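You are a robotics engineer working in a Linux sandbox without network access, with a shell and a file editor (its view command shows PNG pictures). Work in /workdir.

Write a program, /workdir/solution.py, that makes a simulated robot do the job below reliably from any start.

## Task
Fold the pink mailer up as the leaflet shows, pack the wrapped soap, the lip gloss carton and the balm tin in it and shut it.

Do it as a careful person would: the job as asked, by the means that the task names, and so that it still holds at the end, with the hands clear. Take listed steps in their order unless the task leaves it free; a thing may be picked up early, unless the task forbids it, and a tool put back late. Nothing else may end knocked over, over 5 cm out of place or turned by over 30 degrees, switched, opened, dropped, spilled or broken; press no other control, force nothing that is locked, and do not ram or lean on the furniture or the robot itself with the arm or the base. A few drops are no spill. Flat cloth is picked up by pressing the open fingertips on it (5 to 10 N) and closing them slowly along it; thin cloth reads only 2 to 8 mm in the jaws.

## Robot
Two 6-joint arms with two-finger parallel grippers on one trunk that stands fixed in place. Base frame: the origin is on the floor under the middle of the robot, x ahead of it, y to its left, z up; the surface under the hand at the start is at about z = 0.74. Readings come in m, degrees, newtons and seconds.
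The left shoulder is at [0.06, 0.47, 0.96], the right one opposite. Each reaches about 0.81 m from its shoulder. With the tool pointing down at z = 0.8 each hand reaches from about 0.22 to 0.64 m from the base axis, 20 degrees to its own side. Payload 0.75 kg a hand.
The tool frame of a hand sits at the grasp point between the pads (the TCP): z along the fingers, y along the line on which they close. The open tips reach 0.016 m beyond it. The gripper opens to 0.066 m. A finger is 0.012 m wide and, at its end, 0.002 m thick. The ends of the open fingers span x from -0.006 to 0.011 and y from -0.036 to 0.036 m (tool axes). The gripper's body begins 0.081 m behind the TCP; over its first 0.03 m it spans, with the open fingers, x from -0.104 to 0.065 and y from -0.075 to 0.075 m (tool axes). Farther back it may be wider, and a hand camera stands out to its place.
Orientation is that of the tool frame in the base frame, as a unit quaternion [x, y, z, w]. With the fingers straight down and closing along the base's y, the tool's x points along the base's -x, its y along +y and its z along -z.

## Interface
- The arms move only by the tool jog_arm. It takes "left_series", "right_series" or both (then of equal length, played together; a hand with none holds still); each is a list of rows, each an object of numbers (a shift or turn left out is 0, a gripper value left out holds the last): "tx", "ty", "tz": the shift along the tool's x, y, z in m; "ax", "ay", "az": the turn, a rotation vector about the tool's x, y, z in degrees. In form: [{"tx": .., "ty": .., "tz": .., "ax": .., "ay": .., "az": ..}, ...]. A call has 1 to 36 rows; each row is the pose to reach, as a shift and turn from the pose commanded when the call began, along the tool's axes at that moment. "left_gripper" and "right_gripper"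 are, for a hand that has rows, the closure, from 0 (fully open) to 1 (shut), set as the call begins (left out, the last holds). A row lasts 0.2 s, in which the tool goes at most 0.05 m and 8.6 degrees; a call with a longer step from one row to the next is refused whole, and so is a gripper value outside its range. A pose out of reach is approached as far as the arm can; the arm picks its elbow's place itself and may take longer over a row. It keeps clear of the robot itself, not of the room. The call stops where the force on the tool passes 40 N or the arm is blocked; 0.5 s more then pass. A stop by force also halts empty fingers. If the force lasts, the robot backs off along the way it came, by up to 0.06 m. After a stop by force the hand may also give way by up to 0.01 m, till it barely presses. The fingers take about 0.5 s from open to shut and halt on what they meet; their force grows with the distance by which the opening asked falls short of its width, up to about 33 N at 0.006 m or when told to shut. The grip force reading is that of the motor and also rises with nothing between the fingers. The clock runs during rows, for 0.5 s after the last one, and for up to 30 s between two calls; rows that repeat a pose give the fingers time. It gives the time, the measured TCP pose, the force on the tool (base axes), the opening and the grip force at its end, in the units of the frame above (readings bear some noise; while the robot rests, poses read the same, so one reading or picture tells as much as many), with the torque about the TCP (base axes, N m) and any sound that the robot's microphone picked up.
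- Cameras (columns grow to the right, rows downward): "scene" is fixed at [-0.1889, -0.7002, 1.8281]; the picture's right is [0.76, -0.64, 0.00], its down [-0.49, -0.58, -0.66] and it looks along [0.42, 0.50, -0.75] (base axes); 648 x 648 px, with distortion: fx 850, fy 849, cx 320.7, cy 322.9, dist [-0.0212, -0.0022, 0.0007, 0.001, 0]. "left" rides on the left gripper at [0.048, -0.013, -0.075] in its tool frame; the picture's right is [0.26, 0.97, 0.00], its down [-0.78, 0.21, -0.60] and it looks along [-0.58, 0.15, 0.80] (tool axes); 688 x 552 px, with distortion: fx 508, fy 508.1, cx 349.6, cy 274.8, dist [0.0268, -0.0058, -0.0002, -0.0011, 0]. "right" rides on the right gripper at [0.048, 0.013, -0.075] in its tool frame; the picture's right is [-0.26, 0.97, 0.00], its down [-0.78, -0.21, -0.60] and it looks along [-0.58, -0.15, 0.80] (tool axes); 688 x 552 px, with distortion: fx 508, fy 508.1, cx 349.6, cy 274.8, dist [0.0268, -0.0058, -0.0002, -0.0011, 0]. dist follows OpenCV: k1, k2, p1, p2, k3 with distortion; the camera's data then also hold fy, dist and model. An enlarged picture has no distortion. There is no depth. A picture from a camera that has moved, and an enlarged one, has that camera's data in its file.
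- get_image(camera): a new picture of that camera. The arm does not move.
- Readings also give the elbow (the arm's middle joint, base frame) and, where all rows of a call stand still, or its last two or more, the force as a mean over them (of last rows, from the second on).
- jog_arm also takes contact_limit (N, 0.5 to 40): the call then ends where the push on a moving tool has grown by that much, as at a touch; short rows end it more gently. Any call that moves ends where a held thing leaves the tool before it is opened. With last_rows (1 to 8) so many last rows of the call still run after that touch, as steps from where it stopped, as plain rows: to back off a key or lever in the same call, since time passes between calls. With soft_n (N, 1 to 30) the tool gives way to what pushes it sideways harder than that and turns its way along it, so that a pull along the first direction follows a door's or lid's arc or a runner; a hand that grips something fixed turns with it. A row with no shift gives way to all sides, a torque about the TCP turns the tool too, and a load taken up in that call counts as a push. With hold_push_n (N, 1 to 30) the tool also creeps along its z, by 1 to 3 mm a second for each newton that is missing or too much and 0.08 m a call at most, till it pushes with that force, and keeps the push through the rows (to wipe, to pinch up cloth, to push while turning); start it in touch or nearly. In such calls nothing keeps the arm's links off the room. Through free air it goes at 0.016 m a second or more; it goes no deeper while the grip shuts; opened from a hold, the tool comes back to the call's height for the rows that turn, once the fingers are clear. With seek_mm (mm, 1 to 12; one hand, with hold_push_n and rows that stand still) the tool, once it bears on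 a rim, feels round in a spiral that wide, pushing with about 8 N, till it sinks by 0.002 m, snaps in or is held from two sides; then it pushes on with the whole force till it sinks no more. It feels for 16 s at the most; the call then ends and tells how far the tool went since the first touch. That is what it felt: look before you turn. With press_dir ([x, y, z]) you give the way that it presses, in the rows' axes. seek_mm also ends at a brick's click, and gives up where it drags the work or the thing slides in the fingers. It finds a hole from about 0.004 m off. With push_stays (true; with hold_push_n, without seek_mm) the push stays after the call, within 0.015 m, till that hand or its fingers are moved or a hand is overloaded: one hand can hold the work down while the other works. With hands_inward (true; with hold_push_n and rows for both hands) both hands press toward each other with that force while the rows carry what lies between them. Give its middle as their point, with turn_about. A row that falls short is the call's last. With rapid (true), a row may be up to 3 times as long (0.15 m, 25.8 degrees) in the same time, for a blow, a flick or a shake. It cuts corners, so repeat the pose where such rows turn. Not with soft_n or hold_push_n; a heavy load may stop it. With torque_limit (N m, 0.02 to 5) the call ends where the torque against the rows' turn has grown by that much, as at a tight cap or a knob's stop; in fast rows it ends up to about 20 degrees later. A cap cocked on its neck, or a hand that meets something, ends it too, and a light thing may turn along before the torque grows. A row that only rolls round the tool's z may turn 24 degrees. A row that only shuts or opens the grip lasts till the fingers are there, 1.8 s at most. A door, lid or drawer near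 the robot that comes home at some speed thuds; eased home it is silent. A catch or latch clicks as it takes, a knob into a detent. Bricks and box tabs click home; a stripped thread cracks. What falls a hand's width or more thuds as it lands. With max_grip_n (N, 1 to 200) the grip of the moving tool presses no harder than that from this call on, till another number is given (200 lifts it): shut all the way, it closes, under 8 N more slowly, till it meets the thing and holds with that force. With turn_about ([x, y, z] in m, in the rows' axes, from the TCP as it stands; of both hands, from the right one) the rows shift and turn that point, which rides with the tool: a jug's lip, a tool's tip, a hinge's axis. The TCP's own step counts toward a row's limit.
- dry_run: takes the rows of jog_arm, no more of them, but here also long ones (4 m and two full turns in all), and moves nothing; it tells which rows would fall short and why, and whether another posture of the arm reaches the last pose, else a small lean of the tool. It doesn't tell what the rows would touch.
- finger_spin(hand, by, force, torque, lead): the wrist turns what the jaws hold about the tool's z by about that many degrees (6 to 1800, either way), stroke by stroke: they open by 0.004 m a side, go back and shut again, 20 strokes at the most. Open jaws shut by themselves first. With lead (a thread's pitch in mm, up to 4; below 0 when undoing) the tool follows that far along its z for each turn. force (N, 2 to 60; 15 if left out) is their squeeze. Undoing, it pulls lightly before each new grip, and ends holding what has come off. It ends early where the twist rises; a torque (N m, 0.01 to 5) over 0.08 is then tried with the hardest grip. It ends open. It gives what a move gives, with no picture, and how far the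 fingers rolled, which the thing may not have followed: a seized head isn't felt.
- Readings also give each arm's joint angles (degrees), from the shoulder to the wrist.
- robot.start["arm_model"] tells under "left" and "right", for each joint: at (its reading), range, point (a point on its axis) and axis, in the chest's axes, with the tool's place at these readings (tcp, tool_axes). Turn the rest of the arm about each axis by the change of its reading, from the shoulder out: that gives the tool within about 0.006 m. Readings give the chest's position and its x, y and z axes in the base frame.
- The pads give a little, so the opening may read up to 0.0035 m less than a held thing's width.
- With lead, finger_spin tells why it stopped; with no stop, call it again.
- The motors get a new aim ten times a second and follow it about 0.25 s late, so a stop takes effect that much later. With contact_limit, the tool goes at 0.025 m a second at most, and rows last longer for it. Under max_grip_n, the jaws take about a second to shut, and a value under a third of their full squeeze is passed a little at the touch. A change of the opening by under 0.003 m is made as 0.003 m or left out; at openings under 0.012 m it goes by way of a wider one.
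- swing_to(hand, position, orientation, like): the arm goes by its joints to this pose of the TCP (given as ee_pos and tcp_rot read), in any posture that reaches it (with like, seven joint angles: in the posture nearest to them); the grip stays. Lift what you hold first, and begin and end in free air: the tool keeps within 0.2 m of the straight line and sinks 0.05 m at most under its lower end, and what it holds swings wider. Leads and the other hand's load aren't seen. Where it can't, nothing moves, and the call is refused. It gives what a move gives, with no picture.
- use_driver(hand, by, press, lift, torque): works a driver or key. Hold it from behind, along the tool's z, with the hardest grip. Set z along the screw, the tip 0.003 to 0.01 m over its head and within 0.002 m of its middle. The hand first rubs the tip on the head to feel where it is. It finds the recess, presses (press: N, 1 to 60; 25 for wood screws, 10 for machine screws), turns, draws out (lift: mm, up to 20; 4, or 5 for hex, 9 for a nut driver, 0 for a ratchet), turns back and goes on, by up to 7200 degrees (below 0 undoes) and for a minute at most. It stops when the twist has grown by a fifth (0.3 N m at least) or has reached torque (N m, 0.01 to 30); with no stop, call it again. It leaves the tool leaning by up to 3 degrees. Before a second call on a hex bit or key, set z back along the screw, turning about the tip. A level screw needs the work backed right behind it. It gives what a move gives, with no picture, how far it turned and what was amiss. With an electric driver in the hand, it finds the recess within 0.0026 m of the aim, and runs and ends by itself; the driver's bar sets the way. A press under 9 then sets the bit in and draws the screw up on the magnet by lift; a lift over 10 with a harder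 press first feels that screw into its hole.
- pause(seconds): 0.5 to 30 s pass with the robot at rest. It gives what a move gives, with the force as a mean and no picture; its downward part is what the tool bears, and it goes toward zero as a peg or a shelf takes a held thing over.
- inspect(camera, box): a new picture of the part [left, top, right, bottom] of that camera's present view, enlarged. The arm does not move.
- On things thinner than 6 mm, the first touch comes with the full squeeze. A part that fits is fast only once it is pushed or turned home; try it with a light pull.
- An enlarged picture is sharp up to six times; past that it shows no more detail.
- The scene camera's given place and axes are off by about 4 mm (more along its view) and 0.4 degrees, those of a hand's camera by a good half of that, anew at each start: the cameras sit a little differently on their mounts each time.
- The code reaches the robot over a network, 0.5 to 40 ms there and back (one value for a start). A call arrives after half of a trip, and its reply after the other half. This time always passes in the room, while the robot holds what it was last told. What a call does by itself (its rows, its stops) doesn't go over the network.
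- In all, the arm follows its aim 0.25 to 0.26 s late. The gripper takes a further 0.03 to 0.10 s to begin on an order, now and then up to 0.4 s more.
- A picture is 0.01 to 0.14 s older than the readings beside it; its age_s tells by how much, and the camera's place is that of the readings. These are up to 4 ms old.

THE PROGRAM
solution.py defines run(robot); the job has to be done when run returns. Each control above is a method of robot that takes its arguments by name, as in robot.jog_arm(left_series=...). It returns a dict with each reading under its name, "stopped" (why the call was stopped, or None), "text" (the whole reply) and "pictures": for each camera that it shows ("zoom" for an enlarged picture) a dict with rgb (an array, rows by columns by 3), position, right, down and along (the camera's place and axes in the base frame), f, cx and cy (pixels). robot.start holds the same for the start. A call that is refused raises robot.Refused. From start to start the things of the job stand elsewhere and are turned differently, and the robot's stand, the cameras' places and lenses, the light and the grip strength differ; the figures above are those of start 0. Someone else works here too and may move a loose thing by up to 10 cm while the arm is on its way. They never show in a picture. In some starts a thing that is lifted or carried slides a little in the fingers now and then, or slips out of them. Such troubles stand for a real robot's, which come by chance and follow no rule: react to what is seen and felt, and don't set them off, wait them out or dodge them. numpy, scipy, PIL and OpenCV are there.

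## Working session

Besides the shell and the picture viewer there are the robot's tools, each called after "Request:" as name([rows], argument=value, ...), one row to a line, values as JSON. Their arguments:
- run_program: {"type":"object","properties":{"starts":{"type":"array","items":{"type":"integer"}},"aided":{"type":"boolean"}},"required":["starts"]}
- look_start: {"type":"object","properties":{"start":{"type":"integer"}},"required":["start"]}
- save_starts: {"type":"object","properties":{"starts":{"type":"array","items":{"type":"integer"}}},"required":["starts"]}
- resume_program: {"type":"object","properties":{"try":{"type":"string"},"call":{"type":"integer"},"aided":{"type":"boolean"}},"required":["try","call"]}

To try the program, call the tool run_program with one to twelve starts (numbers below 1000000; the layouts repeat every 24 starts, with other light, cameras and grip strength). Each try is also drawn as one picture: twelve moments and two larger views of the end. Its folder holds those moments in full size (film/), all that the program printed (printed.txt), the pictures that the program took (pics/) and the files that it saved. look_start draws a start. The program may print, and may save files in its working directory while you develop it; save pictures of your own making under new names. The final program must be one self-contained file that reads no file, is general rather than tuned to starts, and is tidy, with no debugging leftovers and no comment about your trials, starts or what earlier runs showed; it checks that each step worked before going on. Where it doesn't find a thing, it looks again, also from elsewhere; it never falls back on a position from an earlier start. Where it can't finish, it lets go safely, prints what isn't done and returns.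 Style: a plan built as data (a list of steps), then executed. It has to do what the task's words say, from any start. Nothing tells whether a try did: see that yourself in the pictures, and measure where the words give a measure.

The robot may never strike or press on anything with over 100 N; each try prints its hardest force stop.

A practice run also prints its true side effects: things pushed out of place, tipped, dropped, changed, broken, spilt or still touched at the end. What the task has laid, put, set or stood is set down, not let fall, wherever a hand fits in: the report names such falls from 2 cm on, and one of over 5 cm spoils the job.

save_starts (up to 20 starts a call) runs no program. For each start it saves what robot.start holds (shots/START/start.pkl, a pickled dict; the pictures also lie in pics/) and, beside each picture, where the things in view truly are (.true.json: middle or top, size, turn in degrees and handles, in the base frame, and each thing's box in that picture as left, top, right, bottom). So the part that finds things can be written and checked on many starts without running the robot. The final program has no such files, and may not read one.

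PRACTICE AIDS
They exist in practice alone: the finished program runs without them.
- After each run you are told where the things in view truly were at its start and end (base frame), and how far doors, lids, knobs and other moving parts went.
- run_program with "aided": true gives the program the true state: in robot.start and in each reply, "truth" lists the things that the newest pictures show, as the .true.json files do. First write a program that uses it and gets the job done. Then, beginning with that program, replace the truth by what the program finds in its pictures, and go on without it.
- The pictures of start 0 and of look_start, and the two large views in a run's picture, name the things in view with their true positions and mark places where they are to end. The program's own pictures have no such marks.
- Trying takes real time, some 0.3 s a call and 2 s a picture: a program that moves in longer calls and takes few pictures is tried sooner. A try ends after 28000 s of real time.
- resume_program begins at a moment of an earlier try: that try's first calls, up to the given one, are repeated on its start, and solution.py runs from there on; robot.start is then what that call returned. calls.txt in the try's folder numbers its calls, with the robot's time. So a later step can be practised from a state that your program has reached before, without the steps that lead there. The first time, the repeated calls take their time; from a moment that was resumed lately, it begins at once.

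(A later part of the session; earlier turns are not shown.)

```bash
cd /workdir; cat src/60_steps.py
```

```text
# ---------------------------------------------------------------- the steps

SETTING_TIME = 9                           # seconds that a crease is held to make it stay

# Where the mailer lies for each part of the work, so that both hands reach it: x, y and yaw.
WALL_STATION = (0.37, 0.185, -45)
TURNING_PLACE = (0.37, 0.25)
EAR_STATION = {"left": (0.40, 0.22, -95), "right": (0.39, 0.22, 88)}
ROLL_STATION = (0.37, 0.11, -88)
PACKING_STATION = (0.35, 0.10, -27)


HANDLES = {"left lid wing": (-136, 192), "left back ear": (-145, 86)}    # where flaps are taken at their edges


def spanning(flap, roll, angle, height, opening):
    """The tool pose with one fingertip on the card and the other outside a flap's edge, tilted by an angle."""
    R, (u, v) = facing(180, angle, roll), HANDLES[flap]
    return pose(R, np.array([u + 62, v, height]) * MM - R @ tip(int(np.sign(R[0, 1])), opening * MM))


def scooping(flap, inside, height):
    """The tool pose with the lower finger so far inside a flap's edge."""
    R, (u, v) = facing(0, 52, -90), HANDLES[flap]
    return fingertip((u + inside, v, height), R, -int(np.sign(R[2, 1])), 30)


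def holding(flap, wall=0, angle=38, lean=0):
    return pinching(flap, {"back wall": wall, flap: angle}, HANDLES[flap][1], 30, -90, lean)


def lift_ease(job, flap, roll, box=None):
    return job.ease("left", [spanning(flap, roll, *way, 66) for way in ((-2, 70), (-2, 0), (35, 0), (35, 60))], box)


def take_ease(job, flap, box=None):
    return job.ease("left", [scooping(flap, -16, 45), scooping(flap, -16, 3), holding(flap)], box)


def lift_flap(job, flap):
    """Pinch a flap between its edge and the card, and bend it up far enough to get a finger under it."""
    def span(*way):
        return spanning(flap, roll, *way)
    if job.angles[flap] > 12:
        return
    roll = max((-90, 90), key=lambda roll: lift_ease(job, flap, roll) - roll / 30)
    job.go("left", span(-2, 40, 66), opening=66)
    job.confirm()
    job.look_closely("left")
    job.line("left", span(-2, 8, 66), free=True)
    job.rig.settle("left")
    job.look_closely("left")
    job.line("left", span(-2, 1, 66), speed=0.012)
    job.rig.press({"left": 18})
    height = 1 + (job.at("left")[2, 3] - span(-2, 1, 66)[2, 3]) / MM
    job.line("left", span(-2, height, 61), opening=0, max_grip_n=9, wait=2, speed=0.012)
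    job.note("pinch")
    job.line("left", *[span(angle, height, 61) for angle in (10, 20, 28, 35)], speed=0.03)
    job.note("bent")
    job.wait(2)
    job.line("left", span(35, height + 2, 66), forces=np.zeros(3), opening=66, max_grip_n=200, wait=1)
    job.line("left", span(35, 45, 66))
    job.angles[flap] = 17


def take_flap(job, flap):
    """Slide a finger under a lifted flap and grip it."""
    job.go("left", scooping(flap, -16, 40), opening=30)
    job.line("left", scooping(flap, -14, 3), free=True)
    job.line("left", scooping(flap, 22, 4))
    job.line("left", holding(flap), opening=0, wait=3)
    job.note("gripped")
    job.check_grip("left", flap)


def leave_flap(job, flap):
    job.jaws("left", 30)
    job.line("left", scooping(flap, 15, 8), scooping(flap, -16, 10), scooping(flap, -16, 40), speed=0.1)
    job.angles[flap] = 19


def on_free_table(job, T):
    """A pose of the flat blank, shifted away from the leaflet and the board as far as needed."""
    corners = np.insert(OUTLINE, 2, 0, 1)
    far = max(apply(job.box, corners)[:, 0].max(), job.bounds[0] + 0.02)
    return shift(min(0, far - apply(T, corners)[:, 0].max()), max(0, -0.015 - apply(T, corners)[:, 1].min())) @ T


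def slide_blank(job, flap, goal):
    start = on_free_table(job, job.box)
    way = [on_free_table(job, blend(start, goal, s)) for s in np.linspace(0, 1, 9)[:-1]]
    job.rig.line({"left": [up(3) @ T @ holding(flap) for T in way] + [goal @ holding(flap)]}, speed=0.06)
    job.box = goal
    job.note("there")


def fetch_blank(job):
    """Where the hand cannot get at the lid's wing, slide the blank by an ear to where it can."""
    wing, ear = HANDLES

    def wing_ease(box):
        return min(max(lift_ease(job, wing, roll, box) for roll in (-90, 90)), take_ease(job, wing, box))
    if wing_ease(job.box) > 11:
        return
    places = [on_free_table(job, job.place((x, y, yaw))) for x in (0.37, 0.39) for y in (0.15, 0.19, 0.23) for yaw in (-72, -66, -60, -54)]
    goal = max(places, key=lambda box: min(wing_ease(box), take_ease(job, ear, box) + 4))
    job.note(f"goal {goal[:2,3]*1000} {yaw_of(goal):.0f} {wing_ease(goal):.0f} {take_ease(job, ear, goal):.0f}")
    lift_flap(job, ear)
    take_flap(job, ear)
    slide_blank(job, ear, goal)
    leave_flap(job, ear)


def rock_blank(job):
    """Start the back wall's crease by the wing, then lay the lid down so that the floor tips up."""
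    wing = "left lid wing"

    def grip(wall):
        return holding(wing, wall, *between(wall, [(0, 38, 0), (15, 34, -25), (35, 25, -55), (60, 15, -72), (120, 10, -72)]))
    take_flap(job, wing)
    slide_blank(job, wing, job.place(WALL_STATION))
    job.hold_down("right", (65, -25), facing(job.bearing("right", 65, -25), 42), 22)
    walls = np.linspace(0, 105, 17)[1:]
    job.line("left", *map(grip, walls), forces=[3 * panel_poses({"back wall": wall})["lid"][:3, 2] for wall in walls], speed=0.08)
    job.note(105)
    job.wait(4)
    job.line("left", grip(90), grip(75), grip(62), holding(wing, 55, 18, -55), holding(wing, 48, 20, -40),
             holding(wing, 44, 22, -28), forces=np.zeros(3), speed=0.1)
    job.let_up("right")
    job.angles["back wall"] = 44
    job.park("right")
    job.line("left", *[holding(wing, wall, 42 - wall / 2.2, -28) for wall in (34, 24, 14, 5)], speed=0.08)
    job.note("laid")
    job.rock = 44
    leave_flap(job, wing)


def raise_front_wall(job):
    rock = job.rock

    def grip(angle, rock=0.0, height=30):
        return rocked(rock) @ pinching("front wall", {"front wall": angle}, 25, height, 90, 5)
    job.go("left", grip(0, rock, 90), opening=66)
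    job.line("left", grip(0, rock))
    job.jaws("left", 0)
    job.line("left", *[grip(60 * s, rock * (1 - s)) for s in np.linspace(0, 1, 7)[1:]],
             *[grip(angle) for angle in np.linspace(60, 140, 9)[1:]], forces=-3 * EZ, speed=0.07)
    job.wait(SETTING_TIME)
    job.line("left", *[grip(angle) for angle in (128, 116, 104, 92, 84)], forces=np.zeros(3), speed=0.07)
    job.jaws("left", 40)
    job.angles["front wall"], job.rock = 75, 0
    job.line("left", grip(84, height=85), speed=0.1)


def raise_back_wall(job):
    def contact(angle, gap=0.0):
        heading, tilt, u, v = between(angle, [(45, -58, 88, -40, 195), (90, -58, 65, 15, 175), (118, -58, 40, 25, 160),
                                              (132, -58, 22, 25, 125), (140, -58, 12, 25, 108)])
        return pushing("lid", {"back wall": angle, "lid": 3 * (v > 122)}, (u, v), facing(heading, tilt, -90), gap=gap)
    first = job.angles["back wall"]
    job.hold_down("right", (160, -25), facing(job.bearing("right", 160, -25) + 13, 37), 24)
    job.go("left", contact(first, 18)[0], opening=0)
    job.push_through("left", [contact(angle) for angle in np.linspace(first, 140, 15)], 5)
    job.push_through("left", [contact(140)], 8)
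    job.note(140)
    job.wait(SETTING_TIME)
    job.push_through("left", [contact(angle) for angle in np.linspace(140, 70, 8)], 1)
    job.angles["back wall"] = 86
    job.let_up("right")


def turn_mailer(job, station):
    start, station, arm = job.box, job.place(station), job.rig.arms["left"]
    place = TURNING_PLACE if job.angles["left outer wall"] < 45 else (start[:2, 3] + station[:2, 3]) / 2
    options = []
    for roll in (90, -90):
        grip = pinching("front wall", job.angles, 0, 25, roll)
        for change in (yaw_of(station) - yaw_of(start)) % 360 - np.array([0, 360]):
            way = [flat(*place, yaw_of(start) + change * s, start[2, 3] + 0.008) for s in np.linspace(0, 1, 13)]
            way = [up(8) @ start, *way, up(8) @ station, station]
            options.append((min(25, *[arm.margin(T @ grip) for T in way]) - abs(change) / 60, grip, way))
    _, grip, way = max(options, key=lambda option: option[0])
    job.go("left", back(grip, 60), opening=40)
    job.line("left", grip)
    job.jaws("left", 0)
    job.rig.line({"left": [T @ grip for T in way]}, speed=0.08)
    job.box = station
    job.jaws("left", 40)
    job.line("left", back(grip, 50), speed=0.12)


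def inward(side, swing=0.0):
    """The heading across the mailer from one of its sides, swung toward the lid."""
    return 90 + SENSE[side] * (90 - swing)


def fold_ears(job, side):
    sense = SENSE[side]

    def contact(wall, angle, gap=0.0):
        ear = f"{side} {wall} ear"
        swing, = between(angle, [(0, -8), (90, 10), (140, 15)] if wall == "back" else [(0, 10), (140, 0)])
        tilt, height = between(angle, [(25, 55, 30), (70, 46, 20)])
        spot = (sense * 136, (59.5 + height) * (1 if wall == "back" else -1))
        return pushing(ear, {**job.angles, ear: angle}, spot, facing(inward(side, swing), tilt, -90 * sense), gap=gap)
    job.hold_down("right", (-sense * 145, -8), facing(inward(OTHER[side], 0), 32), 18)
    for wall in ("back", "front"):
        start = contact(wall, 0, 14)[0]
        job.go("left", shift(sense * 0.025) @ start, opening=0)
        job.line("left", start, speed=0.08)
        job.push_through("left", [contact(wall, angle) for angle in np.linspace(0, 143, 11)], 3.5)
        job.note(143)
        job.wait(SETTING_TIME)
        job.push_through("left", [contact(wall, angle) for angle in np.linspace(130, 65, 5)], 0)
        job.angles[f"{side} {wall} ear"] = 85
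        job.line("left", up(15) @ shift(sense * 0.03) @ job.at("left"), speed=0.12)
    job.let_up("right")


def straighten_lid(job):
    """Stand the back wall upright and flatten the wing, so that the side walls pass."""
    def grip(wall, wing):
        return pinching("left lid wing", {**job.angles, "back wall": wall, "left lid wing": wing}, 190, 28, -90, -25)
    first = grip(job.angles["back wall"], job.angles["left lid wing"])
    job.hold_down("right", (145, -8), facing(180, 32), 20)
    job.go("left", back(first, 45), opening=60)
    job.line("left", first)
    job.jaws("left", 0)
    job.line("left", grip(90, 5), grip(99, -10), grip(99, -27), speed=0.06)
    job.note("pushed")
    job.wait(3)
    job.line("left", grip(96, -12), grip(88, -3), speed=0.05)
    job.jaws("left", 40)
    job.line("left", back(job.at("left"), 45), speed=0.12)
    job.angles.update({"back wall": 87, "left lid wing": 0})
    job.let_up("right")


def side_angles(side, outer, roll=0.0):
    return {f"{side} outer wall": outer, f"{side} wall top": 0.55 * roll, f"{side} inner wall": 0.45 * roll}


def roll_side(job, side, station):
    sense, holder, clicks = SENSE[side], OTHER[side], job.rig.clicks

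    def grip(angle):
        return pinching("front wall", {"front wall": angle}, -sense * 35, 30, -90 * sense, -22 * sense)

    def axes(tilt, lean):
        return turn(EX, lean) @ facing(inward(side), tilt, 90 * sense)

    def contact(outer, roll=0.0, opening=0.0):
        R = axes(*between(outer + roll, [(15, 46, 0), (45, 55, 0), (90, 36, 0), (135, 22, 10), (180, 12, 22)]))
        return pushing(f"{side} inner wall", side_angles(side, outer, roll), (sense * 207, -8), R,
                       int(np.sign(-sense * R[0, 1])), opening)

    def astride(opening, height):
        return fingertip((sense * (96.5 - opening / 2), -5, height), axes(0, 22))
    first = job.angles["front wall"]
    job.go(holder, back(grip(first), 55), opening=40)
    job.line(holder, grip(first))
    job.jaws(holder, 0)
    edge = 95 if job.angles[f"{holder} outer wall"] > 45 else 227
    rise = np.degrees(np.arcsin(62 / (227 + edge)))

    def tipped(share):
        return shift(-sense * edge * MM) @ pose(turn(EY, -sense * rise * share)) @ shift(sense * edge * MM) @ grip(first)
    under = contact(14)[0]
    job.go(side, up(15) @ shift(sense * 0.055) @ under, opening=0)
    job.line(holder, tipped(0.5), tipped(1))
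    job.line(side, under)
    job.move({holder: [tipped(0.3), tipped(0), grip(91)], side: [under, contact(16)[0], contact(16)[0]]},
             forces={holder: [0 * EZ, -8 * EZ, -18 * EZ]})
    job.push_through(side, [contact(angle) for angle in np.linspace(20, 90, 8)], 2.5)
    job.note(90)
    if station is not None:
        held = {hand: job.at(hand) for hand in HANDS}
        job.line(holder, held[holder], forces=-10 * EZ)
        station = job.place(station)
        way = [inv(job.box) @ blend(job.box, station, s) for s in (0.25, 0.5, 0.75, 1)]
        job.move({hand: [T @ held[hand] for T in way] for hand in HANDS})
        job.box = station
        job.line(holder, held[holder], forces=-18 * EZ)
    for opening in (22, 44, 66):
        job.line(side, contact(90, opening / 4, opening)[0], opening=opening)
    job.push_through(side, [contact(90, roll, 66) for roll in (30, 45, 60, 75, 90, 100)], 6)
    job.note(100)
    job.line(side, contact(90, 115, 56)[0], opening=56)
    job.line(holder, grip(91), forces=np.zeros(3))
    job.jaws(holder, 30)
    job.line(holder, back(grip(90), 60), shift(-sense * 0.08, 0, 0.04) @ back(grip(90), 60), speed=0.12)
    for opening, height in ((46, 36), (36, 26), (26, 20), (17, 16), (9, 16)):
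        job.line(side, astride(opening, height), opening=opening * (opening > 11), forces=-3 * EZ, wait=1)
    for force in (14, 20, 26):
        if job.rig.clicks >= clicks + 2:
            break
        job.line(side, astride(11, 16), opening=20, forces=np.zeros(3), wait=1)
        job.line(side, astride(11, 32))
        job.jaws(side, 0, max_grip_n=force, wait=6)
        job.line(side, astride(11, 14), forces=-force * EZ, speed=0.02)
        job.note(force)
    job.line(side, job.at(side), forces=np.zeros(3))
    job.jaws(side, 26, max_grip_n=200)
    job.line(side, back(astride(11, 16), 70), speed=0.1)
    job.angles.update(side_angles(side, 90, 180), **{"front wall": 87})


def fold_wing(job, side):
    sense, holder, wing = SENSE[side], OTHER[side], f"{side} lid wing"
    grip = pinching("front wall", {"front wall": 90}, -sense * 12, 28, -90 * sense, -20 * sense)

    def contact(angle, gap=0.0):
        swing, = between(angle, [(0, -20), (60, -5), (150, 15)])
        return pushing(wing, {**job.angles, wing: angle}, (sense * 126, 180), facing(inward(side, swing), 66, 90 * sense), gap=gap)
    job.go(holder, up(55) @ grip, opening=40)
    job.line(holder, grip)
    job.jaws(holder, 0)
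    job.line(holder, grip, forces=-12 * EZ)
    start = contact(-5, 12)[0]
    job.go(side, back(start, 35), opening=0)
    job.line(side, start, speed=0.08)
    job.push_through(side, [contact(angle) for angle in np.linspace(0, 150, 11)], 5)
    job.wait(SETTING_TIME)
    job.push_through(side, [contact(angle) for angle in np.linspace(130, 65, 5)], 0)
    job.angles[wing] = 88
    job.line(side, back(job.at(side), 45), speed=0.12)
    job.line(holder, grip, forces=np.zeros(3))
    job.jaws(holder, 30)
    job.line(holder, up(55) @ grip, speed=0.12)


ITEMS = {  # width across the jaws (mm), squeeze (N), where it is lowered and where it is let go (u, mm)
    "soap": (48, 12, -22, -24), "carton": (22, 6, 30, -11), "tin": (48, 12, 42, 40)}
PACKING_TILT, GRIP_HEIGHT = 29, 11


def pack(job, item):
    width, squeeze, lowered, left_at = ITEMS[item]
    rig, arm = job.rig, job.rig.arms["right"]
    x, y, yaw = job.find(item)

    def grasp(heading, tilt, height=0):
        return flat(x, y, heading, TABLE) @ fingertip((4, 0, GRIP_HEIGHT + height), facing(0, tilt))

    def merit(heading, tilt):
        margin = min(16, *[arm.margin(grasp(heading, tilt, height)) for height in (0, 40, 120)])
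        return margin + tilt / 3 - abs(wrap(heading - yaw, 180)) / 15 - abs(arm.solve(grasp(heading, tilt))[5]) / 40 if margin > 0 else -99
    headings = yaw + (np.arange(0, 360, 15) if item == "tin" else np.array([0, 180]))
    heading, tilt = max(((h, t) for h in headings for t in PACKING_TILT - np.array([0, 7, 14, 21])), key=lambda way: merit(*way))
    job.travel("right", grasp(heading, tilt, 50), opening=66)
    rig.line({"right": grasp(heading, tilt)}, free=True)
    job.grip("right", squeeze)
    rig.line({"right": grasp(heading, tilt, 40)})

    def inside(u, height, v=6):
        return fingertip((u, v, 12 + height), turn(EY, -u / 3.6) @ facing(90, PACKING_TILT))
    rig.glide({"right": [grasp(heading, tilt, 85), job.box @ inside(0, 90, -30)]})
    job.line("right", inside(lowered, 80), inside(lowered, 3), inside(left_at, 0), speed=0.04)
    job.jaws("right", width + 7, max_grip_n=200)
    job.line("right", inside(left_at, 25), inside(left_at / 2, 80), speed=0.08)


def crease_tuck(job):
    def grip(angle, height=28):
        return pinching("tuck flap", {**job.angles, "lid": -2, "tuck flap": angle}, -25, height, -90, 30)
    job.go("left", back(grip(0), 45), opening=40)
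    job.line("left", grip(0))
    job.jaws("left", 0)
    job.line("left", grip(0), forces=-7 * EZ)
    job.line("left", *map(grip, np.linspace(13, 104, 8)), speed=0.07)
    job.wait(SETTING_TIME)
    job.line("left", *[grip(angle) for angle in (90, 78, 66)], forces=np.zeros(3), speed=0.07)
    job.jaws("left", 30)
    job.line("left", back(grip(66), 45), speed=0.1)
    job.angles["tuck flap"] = 62


def shut_lid(job):
    def astride(lid, tuck, reach=32):
        poses = panel_poses({**job.angles, "lid": lid, "tuck flap": tuck})
        ends = apply(poses["lid"], (0, (237 - reach) * MM, 0)), apply(poses["tuck flap"], (0, (237 + reach) * MM, 0))
        R = facing(90, lid + tuck / 2 - 90, 90)
        return pose(R, np.mean(ends, 0) - R @ tip(0)), np.linalg.norm(ends[0] - ends[1]) / MM
    lid, tuck = job.angles["lid"], job.angles["tuck flap"]
    T, opening = astride(lid, tuck)
    job.go("left", back(T, 40), opening=opening)
    job.line("left", T)
    for lid, tuck in ((2, 78), (6, 92), (12, 105), (20, 118), (35, 118), (48, 118), (58, 118), (68, 116)):
        T, opening = astride(lid, tuck)
        job.line("left", T, opening=opening - 3, forces=-4 * EZ, speed=0.03)
    job.note("in")
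    for lid, tilt, opening in ((70, 28, 44), (73, 15, 58), (78, 5, 66), (84, 0, 66), (90, 0, 66)):
        R = facing(90, tilt, 90)
        T, way = pushing("lid", {**job.angles, "lid": lid}, (0, 205), R, int(np.sign(R[1, 1])), opening)
        job.line("left", T, opening=opening, forces=way * 5, speed=0.04)
    job.rig.press({"left": 12})
    job.wait(SETTING_TIME)
    job.let_up("left")
    job.angles.update({"lid": 90, "tuck flap": 90})


PLAN = [
    (fetch_blank,),
    (lift_flap, "left lid wing"),
    (rock_blank,),
    (raise_front_wall,),
    (raise_back_wall,),
    (turn_mailer, EAR_STATION["right"]),
    (fold_ears, "right"),
    (turn_mailer, EAR_STATION["left"]),
    (fold_ears, "left"),
    (straighten_lid,),
    (roll_side, "right", ROLL_STATION),
    (roll_side, "left", None),
    (fold_wing, "left"),
    (fold_wing, "right"),
    (turn_mailer, PACKING_STATION),
    (pack, "soap"),
    (pack, "carton"),
    (pack, "tin"),
    (crease_tuck,),
    (shut_lid,),
]
```

```bash
cd /workdir; cat dev/harness.py dev/mk.sh dev/lib.py; cat /tmp/roll.py
```

```text
# ------------------------------------------------ development harness
import pickle, json, os, copy
np.set_printoptions(suppress=True, linewidth=200, precision=1)
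class Spy:
    def __init__(s, robot, n=0):
        s._r=robot; s.n=n; s.start=robot.start; s.Refused=robot.Refused; s.T={}; s.told={}; s.log=[]; s._take(robot.start)
    def _take(s,r):
        s.now={t['name']:t for t in r.get('truth',[])}; s.T.update(s.now)
    def __getattr__(s,k):
        f=getattr(s._r,k)
        def g(**kw):
            s.n+=1
            r=f(**kw); s._take(r)
            if r.get('stopped'): P('STOP',s.n,r['stopped'][:90])
            odd=[l[:260] for l in r.get('text','').split('\n') if not l.startswith(('time_s','left_','right_','chest','left joints','right joints','taken','truth','stopped','stops so far'))]
            if odd and k!='inspect': P('NOTE',s.n,odd,out=not QUIET)
            return r
        return g
LOG=open('log.txt','w')
def P(*a,out=True):
    if out: print(*a)
    print(*a,file=LOG,flush=True)
def short(n): return ''.join(w[0] if w not in('wing','top','tuck') else w[:2] for w in n.replace('pink mailer ','').split())
def true_angles(spy): return {short(n):v['now'] for n,v in spy.now.items() if 'now' in v}
def show(spy,tag='',out=True):
    m=spy.now.get('pink mailer')
    P(f'#{spy.n}',tag,(m['centre'],m['yaw'],m['tilt']) if m else None,' '.join(f"{n}={v:.0f}" for n,v in sorted(true_angles(spy).items()) if abs(v)>0.9),out=out)
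def true_box(spy):
    t=spy.now; m=t['pink mailer']
    loc={'right outer wall':(0.094,0),'left outer wall':(-0.094,0),'front wall':(0,-0.0595),'back wall':(0,0.0595)}
    A=[(0,0)];Bp=[m['centre'][:2]]
    for k,v in loc.items():
        if 'pink mailer '+k in t: A.append(v);Bp.append(t['pink mailer '+k]['pivot'][:2])
    A=np.array(A);Bp=np.array(Bp);a=A-A.mean(0);b=Bp-Bp.mean(0)
    yaw=np.degrees(np.arctan2((a[:,0]*b[:,1]-a[:,1]*b[:,0]).sum(),(a*b).sum())) if len(A)>3 else m['yaw']
    return flat(*(Bp.mean(0)-turn(EZ,yaw)[:2,:2]@A.mean(0)),yaw,0.74)
def save(name,spy,obj):
    rig=obj if isinstance(obj,Rig) else obj.rig
    r=rig.robot; rig.robot=None; rep=rig.reply; rig.reply={k:v for k,v in rep.items() if k!='pictures'}
    def plain(o):
        if isinstance(o,(Rig,Arm)) or type(o).__name__ in('Job','Mailer'): return ('OBJ',type(o).__name__,{k:plain(v) for k,v in o.__dict__.items()})
        if isinstance(o,dict): return {k:plain(v) for k,v in o.items()}
        return o
    pickle.dump((spy.n,plain(obj)),open(f'ck_{name}.pkl','wb')); rig.robot=r; rig.reply=rep
    P('CK',name,spy.n,out=False)
def load(path,robot=None):
    n,o=pickle.load(open('/workdir/runs/'+path,'rb'))
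    def build(o):
        if isinstance(o,tuple) and len(o)==3 and isinstance(o[0],str) and o[0]=='OBJ':
            x=object.__new__(globals()[o[1]]); x.__dict__.update({k:build(v) for k,v in o[2].items()}); return x
        if isinstance(o,dict): return {k:build(v) for k,v in o.items()}
        return o
    o=build(o)
    if robot is None: return o
    spy=Spy(robot,n); (o if isinstance(o,Rig) else o.rig).robot=spy
    return spy,o
def miss(rig,h):
    a=rig.arms[h]; return (a.tool()[:3,3]-a.tool(a.aim)[:3,3])*1000
def put(R,p,point):
    return pose(R,np.asarray(p,float)-R@point)
def relook(rig,h,B,spans=(50,35,20,10,5,3)):
    a=rig.arms[h]; pic=rig.picture(h); cam=a.tool()@a.camera
    seen,match=fit_blank(pic,inv(cam)@B,slack=(0.003,0.01),spans=spans)
    N=cam@seen; e=inv(B)@N; P('relook',len(match[0]),e[:3,3]*1000,np.degrees(rotvec(e)))
    return N
def low_finger(R,d):
    return 1 if (R[:,1]@np.asarray(d,float))>0 else -1
def lowest(R,finger,opening):
    pts=np.array([(x,s*(opening/2+y),TIP_Z) for x in(-0.0016,0.008) for y in(0,0.0025) for s in((finger,) if finger else(-1,1))])
    z=pts@R[2]; return pts[z<z.min()+0.0004].mean(0)
def hp(B,u,v,z,heading,tilt,roll=0,point=None,opening=0):
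    R=facing(heading,tilt,roll)
    if point is None: point=lowest(R,0,opening)
    return B@put(R,np.array([u,v,z])*MM,point)
def bearing(rig,h,B,u,v):
    p=apply(B,(u*MM,v*MM,0))-rig.arms[h].shoulder; return np.degrees(np.arctan2(p[1],p[0]))-yaw_of(B)
def where(rig,h,B,point=None):
    a=rig.arms[h]; T=inv(B)@a.tool()
    return apply(T,lowest(T[:3,:3],0,a.opening) if point is None else point)*1000
def pinch_lift(spy,rig,B,edge,out,name,press,force,gap=4,pre=-2.2,angles=(30,),h='left',speed=0.03,verbose=True):
    L=rig.arms[h]; d=np.array([np.cos(np.radians(out)),np.sin(np.radians(out)),0]); edge=np.array([*edge,0])*MM; gap*=MM
    def Hr(roll,a,z,op):
        R=facing(out,a,roll); return B@put(R,edge+d*(gap-0.066)+(0,0,z),tip(low_finger(R,-d),op))
    roll=max((90,-90),key=lambda r:min(L.margin(Hr(r,0,0,.066)),L.margin(Hr(r,angles[-1],0,.066)))-0.01*abs(L.solve(Hr(r,0,0,.066))[5]))
    H=lambda *a:Hr(roll,*a)
    def tips():
        T=inv(B)@L.tool(); s=low_finger(T[:3,:3],-d)
        return [np.array([(p-edge)@d,p[2]])*1000 for p in (apply(T,tip(s,L.opening)),apply(T,tip(-s,L.opening)))]
    def st(a):
        if verbose: P(a,*tips(),rig.reply[h+'_ft_force'][2],L.opening,rig.reply[h+'_grasp_force'],true_angles(spy).get(name))
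    rig.glide({h:H(pre,0.04,0.066)},jaws={h:0.066}); B=relook(rig,h,B); rig.line({h:H(pre,0.008,0.066)},free=True); rig.settle(h); B=relook(rig,h,B,(10,5,3))
    z=0.003-press*MM
    rig.line({h:H(pre,z,0.066)},speed=0.012); st('down')
    op=0.066-gap-0.001
    rig.line({h:H(pre,z,op)},speed=0.012,jaws={h:0},wait=2,max_grip_n=force); st('pinch')
    for a in angles:
        rig.line({h:H(a,z,op)},speed=speed); st(a)
        if rig.reply[h+'_grasp_force']<0.8: break
    rig.line({h:H(a,z,0.066)},jaws={h:0.066},wait=1,max_grip_n=200)
    rig.line({h:H(a,0.06,0.066)}); show(spy,'up')
    return B
def fingers(rig,h,B):
    a=rig.arms[h]; T=inv(B)@a.tool(); return [apply(T,tip(s,a.opening))*1000 for s in(-1,1)]
def best_roll(rig,h,make,rolls=(90,-90)):
    a=rig.arms[h]
    def sc(r):
        Ts=make(r); Ts=[Ts] if isinstance(Ts,np.ndarray) else Ts
        m=min(a.margin(T) for T in Ts); return min(m,25)-(0.01*abs(a.solve(Ts[0])[5]) if m>-90 else 0)
    return max(rolls,key=sc)
def pinch2(spy,rig,B,edge,out,name,press=12,force=5,gap=4,pre=-2.0,angles=(10,20,30),h='left',speed=0.03,verbose=True,look=True):
    L=rig.arms[h]; d=np.array([np.cos(np.radians(out)),np.sin(np.radians(out)),0]); edge=np.array([*edge,0])*MM; gap*=MM
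    def Hr(roll,a,z,op):
        R=facing(out,a,roll); return B@put(R,edge+d*(gap-0.066)+(0,0,z),tip(low_finger(R,-d),op))
    roll=best_roll(rig,h,lambda r:[Hr(r,0,0,.066),Hr(r,angles[-1],0,.066)])
    H=lambda *a:Hr(roll,*a)
    def tips():
        T=inv(B)@L.tool(); s=low_finger(T[:3,:3],-d)
        return [np.array([(p-edge)@d,p[2]])*1000 for p in (apply(T,tip(s,L.opening)),apply(T,tip(-s,L.opening)))]
    def st(a):
        if verbose: P(a,*tips(),rig.reply[h+'_ft_force'][2],L.opening,rig.reply[h+'_grasp_force'],true_angles(spy).get(name),spy.now['pink mailer']['centre'][:2])
    rig.glide({h:H(pre,0.04,0.066)},jaws={h:0.066})
    if look: B=relook(rig,h,B)
    rig.line({h:H(pre,0.008,0.066)},free=True); rig.settle(h)
    if look: B=relook(rig,h,B,(10,5,3))
    rig.line({h:H(pre,0.001,0.066)},speed=0.012); z=tips()[0][1]*MM; rig.press({h:press}); st('down')
    op=0.066-gap-0.001
    rig.line({h:H(pre,z,op)},speed=0.012,jaws={h:0},wait=2,max_grip_n=force); st('pinch')
    for a in angles:
        rig.line({h:H(a,z,op)},speed=speed); st(a)
        if rig.reply[h+'_grasp_force']<0.8: break
    L.push=np.zeros(3)
    rig.line({h:H(a,z+0.002,0.066)},jaws={h:0.066},wait=1,max_grip_n=200)
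    rig.line({h:H(a,0.06,0.066)}); show(spy,'up')
    return B
def sp(B,u,v,z,heading,tilt,roll,opening=0.066):
    """lowest point of the lower finger at u,v,z"""
    R=facing(heading,tilt,roll); f=1 if R[2,1]<0 else -1
    return B@put(R,np.array([u,v,z])*MM,tip(f,opening)+(0,f*0.0025*(tilt>5),0))
def spw(rig,h,B):
    a=rig.arms[h]; T=inv(B)@a.tool(); f=1 if T[2,1]<0 else -1
    return apply(T,tip(f,a.opening)+(0,f*0.0025,0))*1000
def F(rig,h,B): return B[:3,:3].T@np.array(rig.reply[h+'_ft_force'])
def boxnow(spy,rig): return rig.C@true_box(spy)
def hold(rig,h,B,u,v,heading,tilt,roll,force,z=3):
    H=lambda z:hp(B,u,v,z,heading,tilt,roll)
    rig.glide({h:H(z+50)},jaws={h:0}); rig.line({h:H(z+6)},free=True); rig.line({h:H(z-4)},speed=0.02); rig.press({h:force})
def unhold(rig,h,up=0.06):
    a=rig.arms[h]; a.push=np.zeros(3); rig.line({h:shift(z=up)@a.tool(a.aim)})
def on_panel(B,name,angles,u,v,z=1.5):
    return B@panel_poses(angles)[name]@shift(u*MM,v*MM,z*MM)
def wallgrip(B,u,r,theta,roll,lean=0,dz=0):
    """tips r mm from the front hinge on the wall at angle theta; lean tilts the hand within the wall's plane (toward +u when positive)"""
    R=facing(90,90,roll)            # fingers along +v, jaws vertical
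    R=turn(EZ,lean)@R
    return shift(z=dz*MM)@B@panel_poses({'front wall':theta})['front wall']@put(R,np.array([u,-59.5-r,1.5])*MM,tip(0))
def edgegrip(B,name,angles,along,r,roll,lean=0,dz=0):
    """tips r mm from the panel's crease, fingers pointing at the crease"""
    _,point,out,_=PANELS[name]
    R=turn(EZ,lean)@facing(np.degrees(np.arctan2(-out[1],-out[0])),90,roll)
    return shift(z=dz*MM)@B@panel_poses(angles)[name]@put(R,point+out*r*MM+abs(out[[1,0,2]])*along*MM,tip(0))
def natural(rig,h,p,tilt,rolls=(0,),dh=0):
    """world tool axes heading along the arm's bearing"""
    a=rig.arms[h]; b=np.degrees(np.arctan2(*(np.asarray(p)-a.shoulder)[1::-1]))
    return facing(b+dh,tilt,rolls[0])
def drag(spy,rig,B,goal,spots={'left':(-118,90),'right':(125,0)},N=13):
    n=int(max(abs(wrap(yaw_of(goal)-yaw_of(B)))/20,np.linalg.norm(goal[:2,3]-B[:2,3])/0.08))+1
    Bs=[blend(B,goal,k/(n*4)) for k in range(n*4+1)]
    pts={h:[apply(b,np.array([*spots[h],3])*MM) for b in Bs] for h in HANDS}
    def H(h,p,dz=0):
        R=natural(rig,h,p,tilt[h]); return put(R,p+(0,0,dz*MM),lowest(R,0,0))
    tilt={}
    for h in HANDS:
        for t in (0,10,20,30,38,45,50):
            tilt[h]=t
            if min(rig.arms[h].margin(H(h,p,dz)) for p in pts[h] for dz in(0,50))>15: break
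    P('tilt',tilt)
    rig.glide({h:H(h,pts[h][0],50) for h in HANDS},jaws={h:0 for h in HANDS}); rig.line({h:H(h,pts[h][0],7) for h in HANDS},free=True)
    rig.line({h:H(h,pts[h][0],-4) for h in HANDS},speed=0.02)
    dz={h:where(rig,h,B)[2]-3 for h in HANDS}; rig.press({h:N for h in HANDS}); P('dz',dz)
    for k in range(n):
        for h in HANDS:
            d=pts[h][4*k+4]-pts[h][4*k]; rig.arms[h].push=-EZ*N+0.35*N*d/(np.linalg.norm(d)+0.004)
        rig.line({h:[H(h,p,dz[h]) for p in pts[h][4*k+1:4*k+5]] for h in HANDS},speed=0.04); show(spy,f"drag {miss(rig,'left')} {miss(rig,'right')} {F(rig,'left',B)} {F(rig,'right',B)}")
    for h in HANDS: rig.arms[h].push=np.zeros(3)
    rig.line({h:shift(z=0.07)@rig.arms[h].tool() for h in HANDS})
def touching(B,panel,angles,spot,R,finger=0,opening=0.0,off=0):
    """tool pose with a fingertip on the outer face of a panel, and the way that it pushes"""
    T=panel_poses(angles)[panel]; n=T[:3,2]; p=apply(T,np.array([*spot,-off])*MM)
    c=tip_corners(finger,opening); mid=c.mean(0); lead=((c-mid)@R.T@n).max()
    return B@put(R,p-n*lead,mid),B[:3,:3]@n
def lerp(x,table):
    t=np.array(table,float); return [np.interp(x,t[:,0],t[:,k]) for k in range(1,t.shape[1])]
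def status(spy,rig,B,tag,h='left'):
    o='right' if h=='left' else 'left'
    show(spy,f"{tag} m{B[:3,:3].T@miss(rig,h)} op{rig.arms[h].opening*1000:.0f} F{F(rig,h,B).round()} o{B[:3,:3].T@miss(rig,o)}")
LONG={short(n):n for n in PANELS}
QUIET=False
def _note(job,tag):
    spy=job.rig.robot
    if spy is None: return
    s=' '.join(f"{h[0]}:m{(job.box[:3,:3].T@miss(job.rig,h)).round()} op{job.rig.arms[h].opening*1000:.0f}" for h in HANDS)
    m=spy.now.get('pink mailer'); e=''
    if m: d=inv(job.box)@job.rig.C@flat(*m['centre'][:2],m['yaw'],TABLE); e=f"box({d[0,3]*1000:.0f},{d[1,3]*1000:.0f},{yaw_of(d):.0f},z{m['centre'][2]*1000-741:.0f},t{m['tilt']})"
    old=getattr(spy,'told',{}); now=true_angles(spy); spy.told={**old,**now}
    P(f'#{spy.n}',tag,s.replace('. ',' ').replace('.]',']'),e,' '.join(f"{n}={v:.0f}" for n,v in sorted(now.items()) if abs(v-old.get(n,0))>1.9),out=not QUIET)
Job.note=_note
def zoom_on(job,half=0.3):
    spy=job.rig.robot; p=spy.start['pictures']['scene'] if 'pictures' in spy.start and 'scene' in spy.start['pictures'] else job.scene0
    q=apply(inv(camera_pose(p))@job.box,(0,0.04,0.05)); c=pixels(p,q); r=half*p['f']/q[2]
    return spy.inspect(camera='scene',box=[int(np.clip(x,0,648)) for x in (c[0]-r,c[1]-r,c[0]+r,c[1]+r)])['pictures']['zoom']
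def true_look(job,tag=''):
    spy=job.rig.robot; pic=zoom_on(job)
    m=spy.now.get('pink mailer',{})
    if m.get('tilt',9)<3: job.box=boxnow(spy,job.rig)
    for n,v in true_angles(spy).items(): job.angles[LONG[n]]=v
    job.rock=m.get('tilt',0) if m.get('tilt',0)>10 else 0
    pickle.dump(dict(pic=pic,box=job.box,angles=dict(job.angles),rock=job.rock,m=m,C=job.rig.C,truth=spy.now),open(f'look_{tag}.pkl','wb'))
def run_steps(spy,job,first,last=99,look=true_look):
    for k,(f,*args) in list(enumerate(PLAN))[first:last]:
        f(job,*args)
        job.park(*HANDS)
        spy.get_image(camera='scene'); job.note(f'{k} {f.__name__} done')
        if look: look(job,k+1)
        save(str(k+1),spy,job)
def begin(robot):
    spy=Spy(robot); rig=Rig(spy); B,scene,views,spread=survey(rig); spy.get_image(camera='scene')
    rig.C=B@inv(true_box(spy)); P('cal',len(views),round(spread,2),(B[:3,3]-true_box(spy)[:3,3])*1000)
    job=Job(rig,B); job.scene0={k:v for k,v in scene.items() if k not in('rgb','pink','hue','light')}; true_look(job,0); save('0',spy,job)
    return spy,job
ITEM_NAMES={'soap':'wrapped soap','carton':'lip gloss carton','tin':'balm tin'}
def true_find(job,item):
    spy=job.rig.robot; spy.get_image(camera='scene'); t=spy.T[ITEM_NAMES[item]]
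    return t['centre'][0],t['centre'][1],t['yaw']+90*0
def items_in_box(job):
    spy=job.rig.robot; spy.get_image(camera='scene'); B=true_box(spy)
    for k,n in ITEM_NAMES.items():
        t=spy.now.get(n)
        if t: P(k,(apply(inv(B),t['centre'])*1000).round(),round(wrap(t['yaw']-yaw_of(B))),t['tilt'])
if not hasattr(Job,'find'): Job.find=true_find
#!/bin/bash
# usage: dev/mk.sh < experiment  -> solution.py
cd /workdir; cat src/[1-8]*.py dev/harness.py - > solution.py; python3 -m py_compile solution.py
import glob,os,sys
_src=''.join(open(f).read() for f in sorted(glob.glob('/workdir/src/[1-8]*.py')))
exec(compile(_src,'src','exec'))
import pickle,json
np.set_printoptions(suppress=True, linewidth=200, precision=1)
def load_pic(path):
    path=path.replace('.png','').replace('.json','')
    d=json.load(open(path+'.json')); d['rgb']=cv2.imread(path+'.png')[:,:,::-1].copy(); return d
def truth(n):
    out={}
    for f in glob.glob(f'/workdir/shots/{n}/pics/*.true.json'):
        for t in json.load(open(f))['things']: out[t['name']]=t
    return out
_h=open('/workdir/dev/harness.py').read().replace("LOG=open('log.txt','w')","LOG=open(os.devnull,'w')")
exec(compile(_h,'harness','exec'))
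exec(compile(open('/workdir/dev/coll.py').read(),'coll','exec'))
ARMS={h:Arm(h) for h in HANDS}
def roll_part(job, side, station):
    sense, holder, clicks = SENSE[side], OTHER[side], job.rig.clicks
    def grip(angle):
        return pinching("front wall", {"front wall": angle}, -sense * 35, 30, -90 * sense, -22 * sense)
    def axes(tilt, lean):
        return turn(EX, lean) @ facing(inward(side), tilt, 90 * sense)
    def contact(outer, roll=0.0, opening=0.0):
        R = axes(*between(outer + roll, [(15, 46, 0), (45, 55, 0), (90, 36, 0), (135, 22, 10), (180, 12, 22)]))
        return pushing(f"{side} inner wall", side_angles(side, outer, roll), (sense * 207, -8), R, int(np.sign(-sense * R[0, 1])), opening)
    def astride(opening, height):
        return fingertip((sense * (96.5 - opening / 2), -5, height), axes(0, 22))
    first = job.angles["front wall"]
    job.go(holder, back(grip(first), 55), opening=40)
    job.line(holder, grip(first))
    job.jaws(holder, 0)
    edge = 95 if job.angles[f"{holder} outer wall"] > 45 else 227
    rise = np.degrees(np.arcsin(62 / (227 + edge)))
    def tipped(share):
        return shift(-sense * edge * MM) @ pose(turn(EY, -sense * rise * share)) @ shift(sense * edge * MM) @ grip(first)
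    under = contact(14)[0]
    job.go(side, up(15) @ shift(sense * 0.055) @ under, opening=0)
    job.line(holder, tipped(0.5), tipped(1))
    job.line(side, under)
    job.move({holder: [tipped(0.3), tipped(0), grip(91)], side: [under, contact(16)[0], contact(16)[0]]}, forces={holder: [0 * EZ, -8 * EZ, -18 * EZ]})
    job.push_through(side, [contact(angle) for angle in np.linspace(20, 90, 8)], 2.5)
    if station is not None:
        held = {hand: job.at(hand) for hand in HANDS}
        job.line(holder, held[holder], forces=-10 * EZ)
        station = job.place(station)
        way = [inv(job.box) @ blend(job.box, station, s) for s in (0.25, 0.5, 0.75, 1)]
        job.move({hand: [T @ held[hand] for T in way] for hand in HANDS})
        job.box = station
        job.line(holder, held[holder], forces=-18 * EZ)
    for opening in (22, 44, 66):
        job.line(side, contact(90, opening / 4, opening)[0], opening=opening)
    job.push_through(side, [contact(90, roll, 66) for roll in (30, 45, 60, 75, 90, 100)], 6)
    job.line(side, contact(90, 115, 56)[0], opening=56)
    return grip,axes,contact,astride
```

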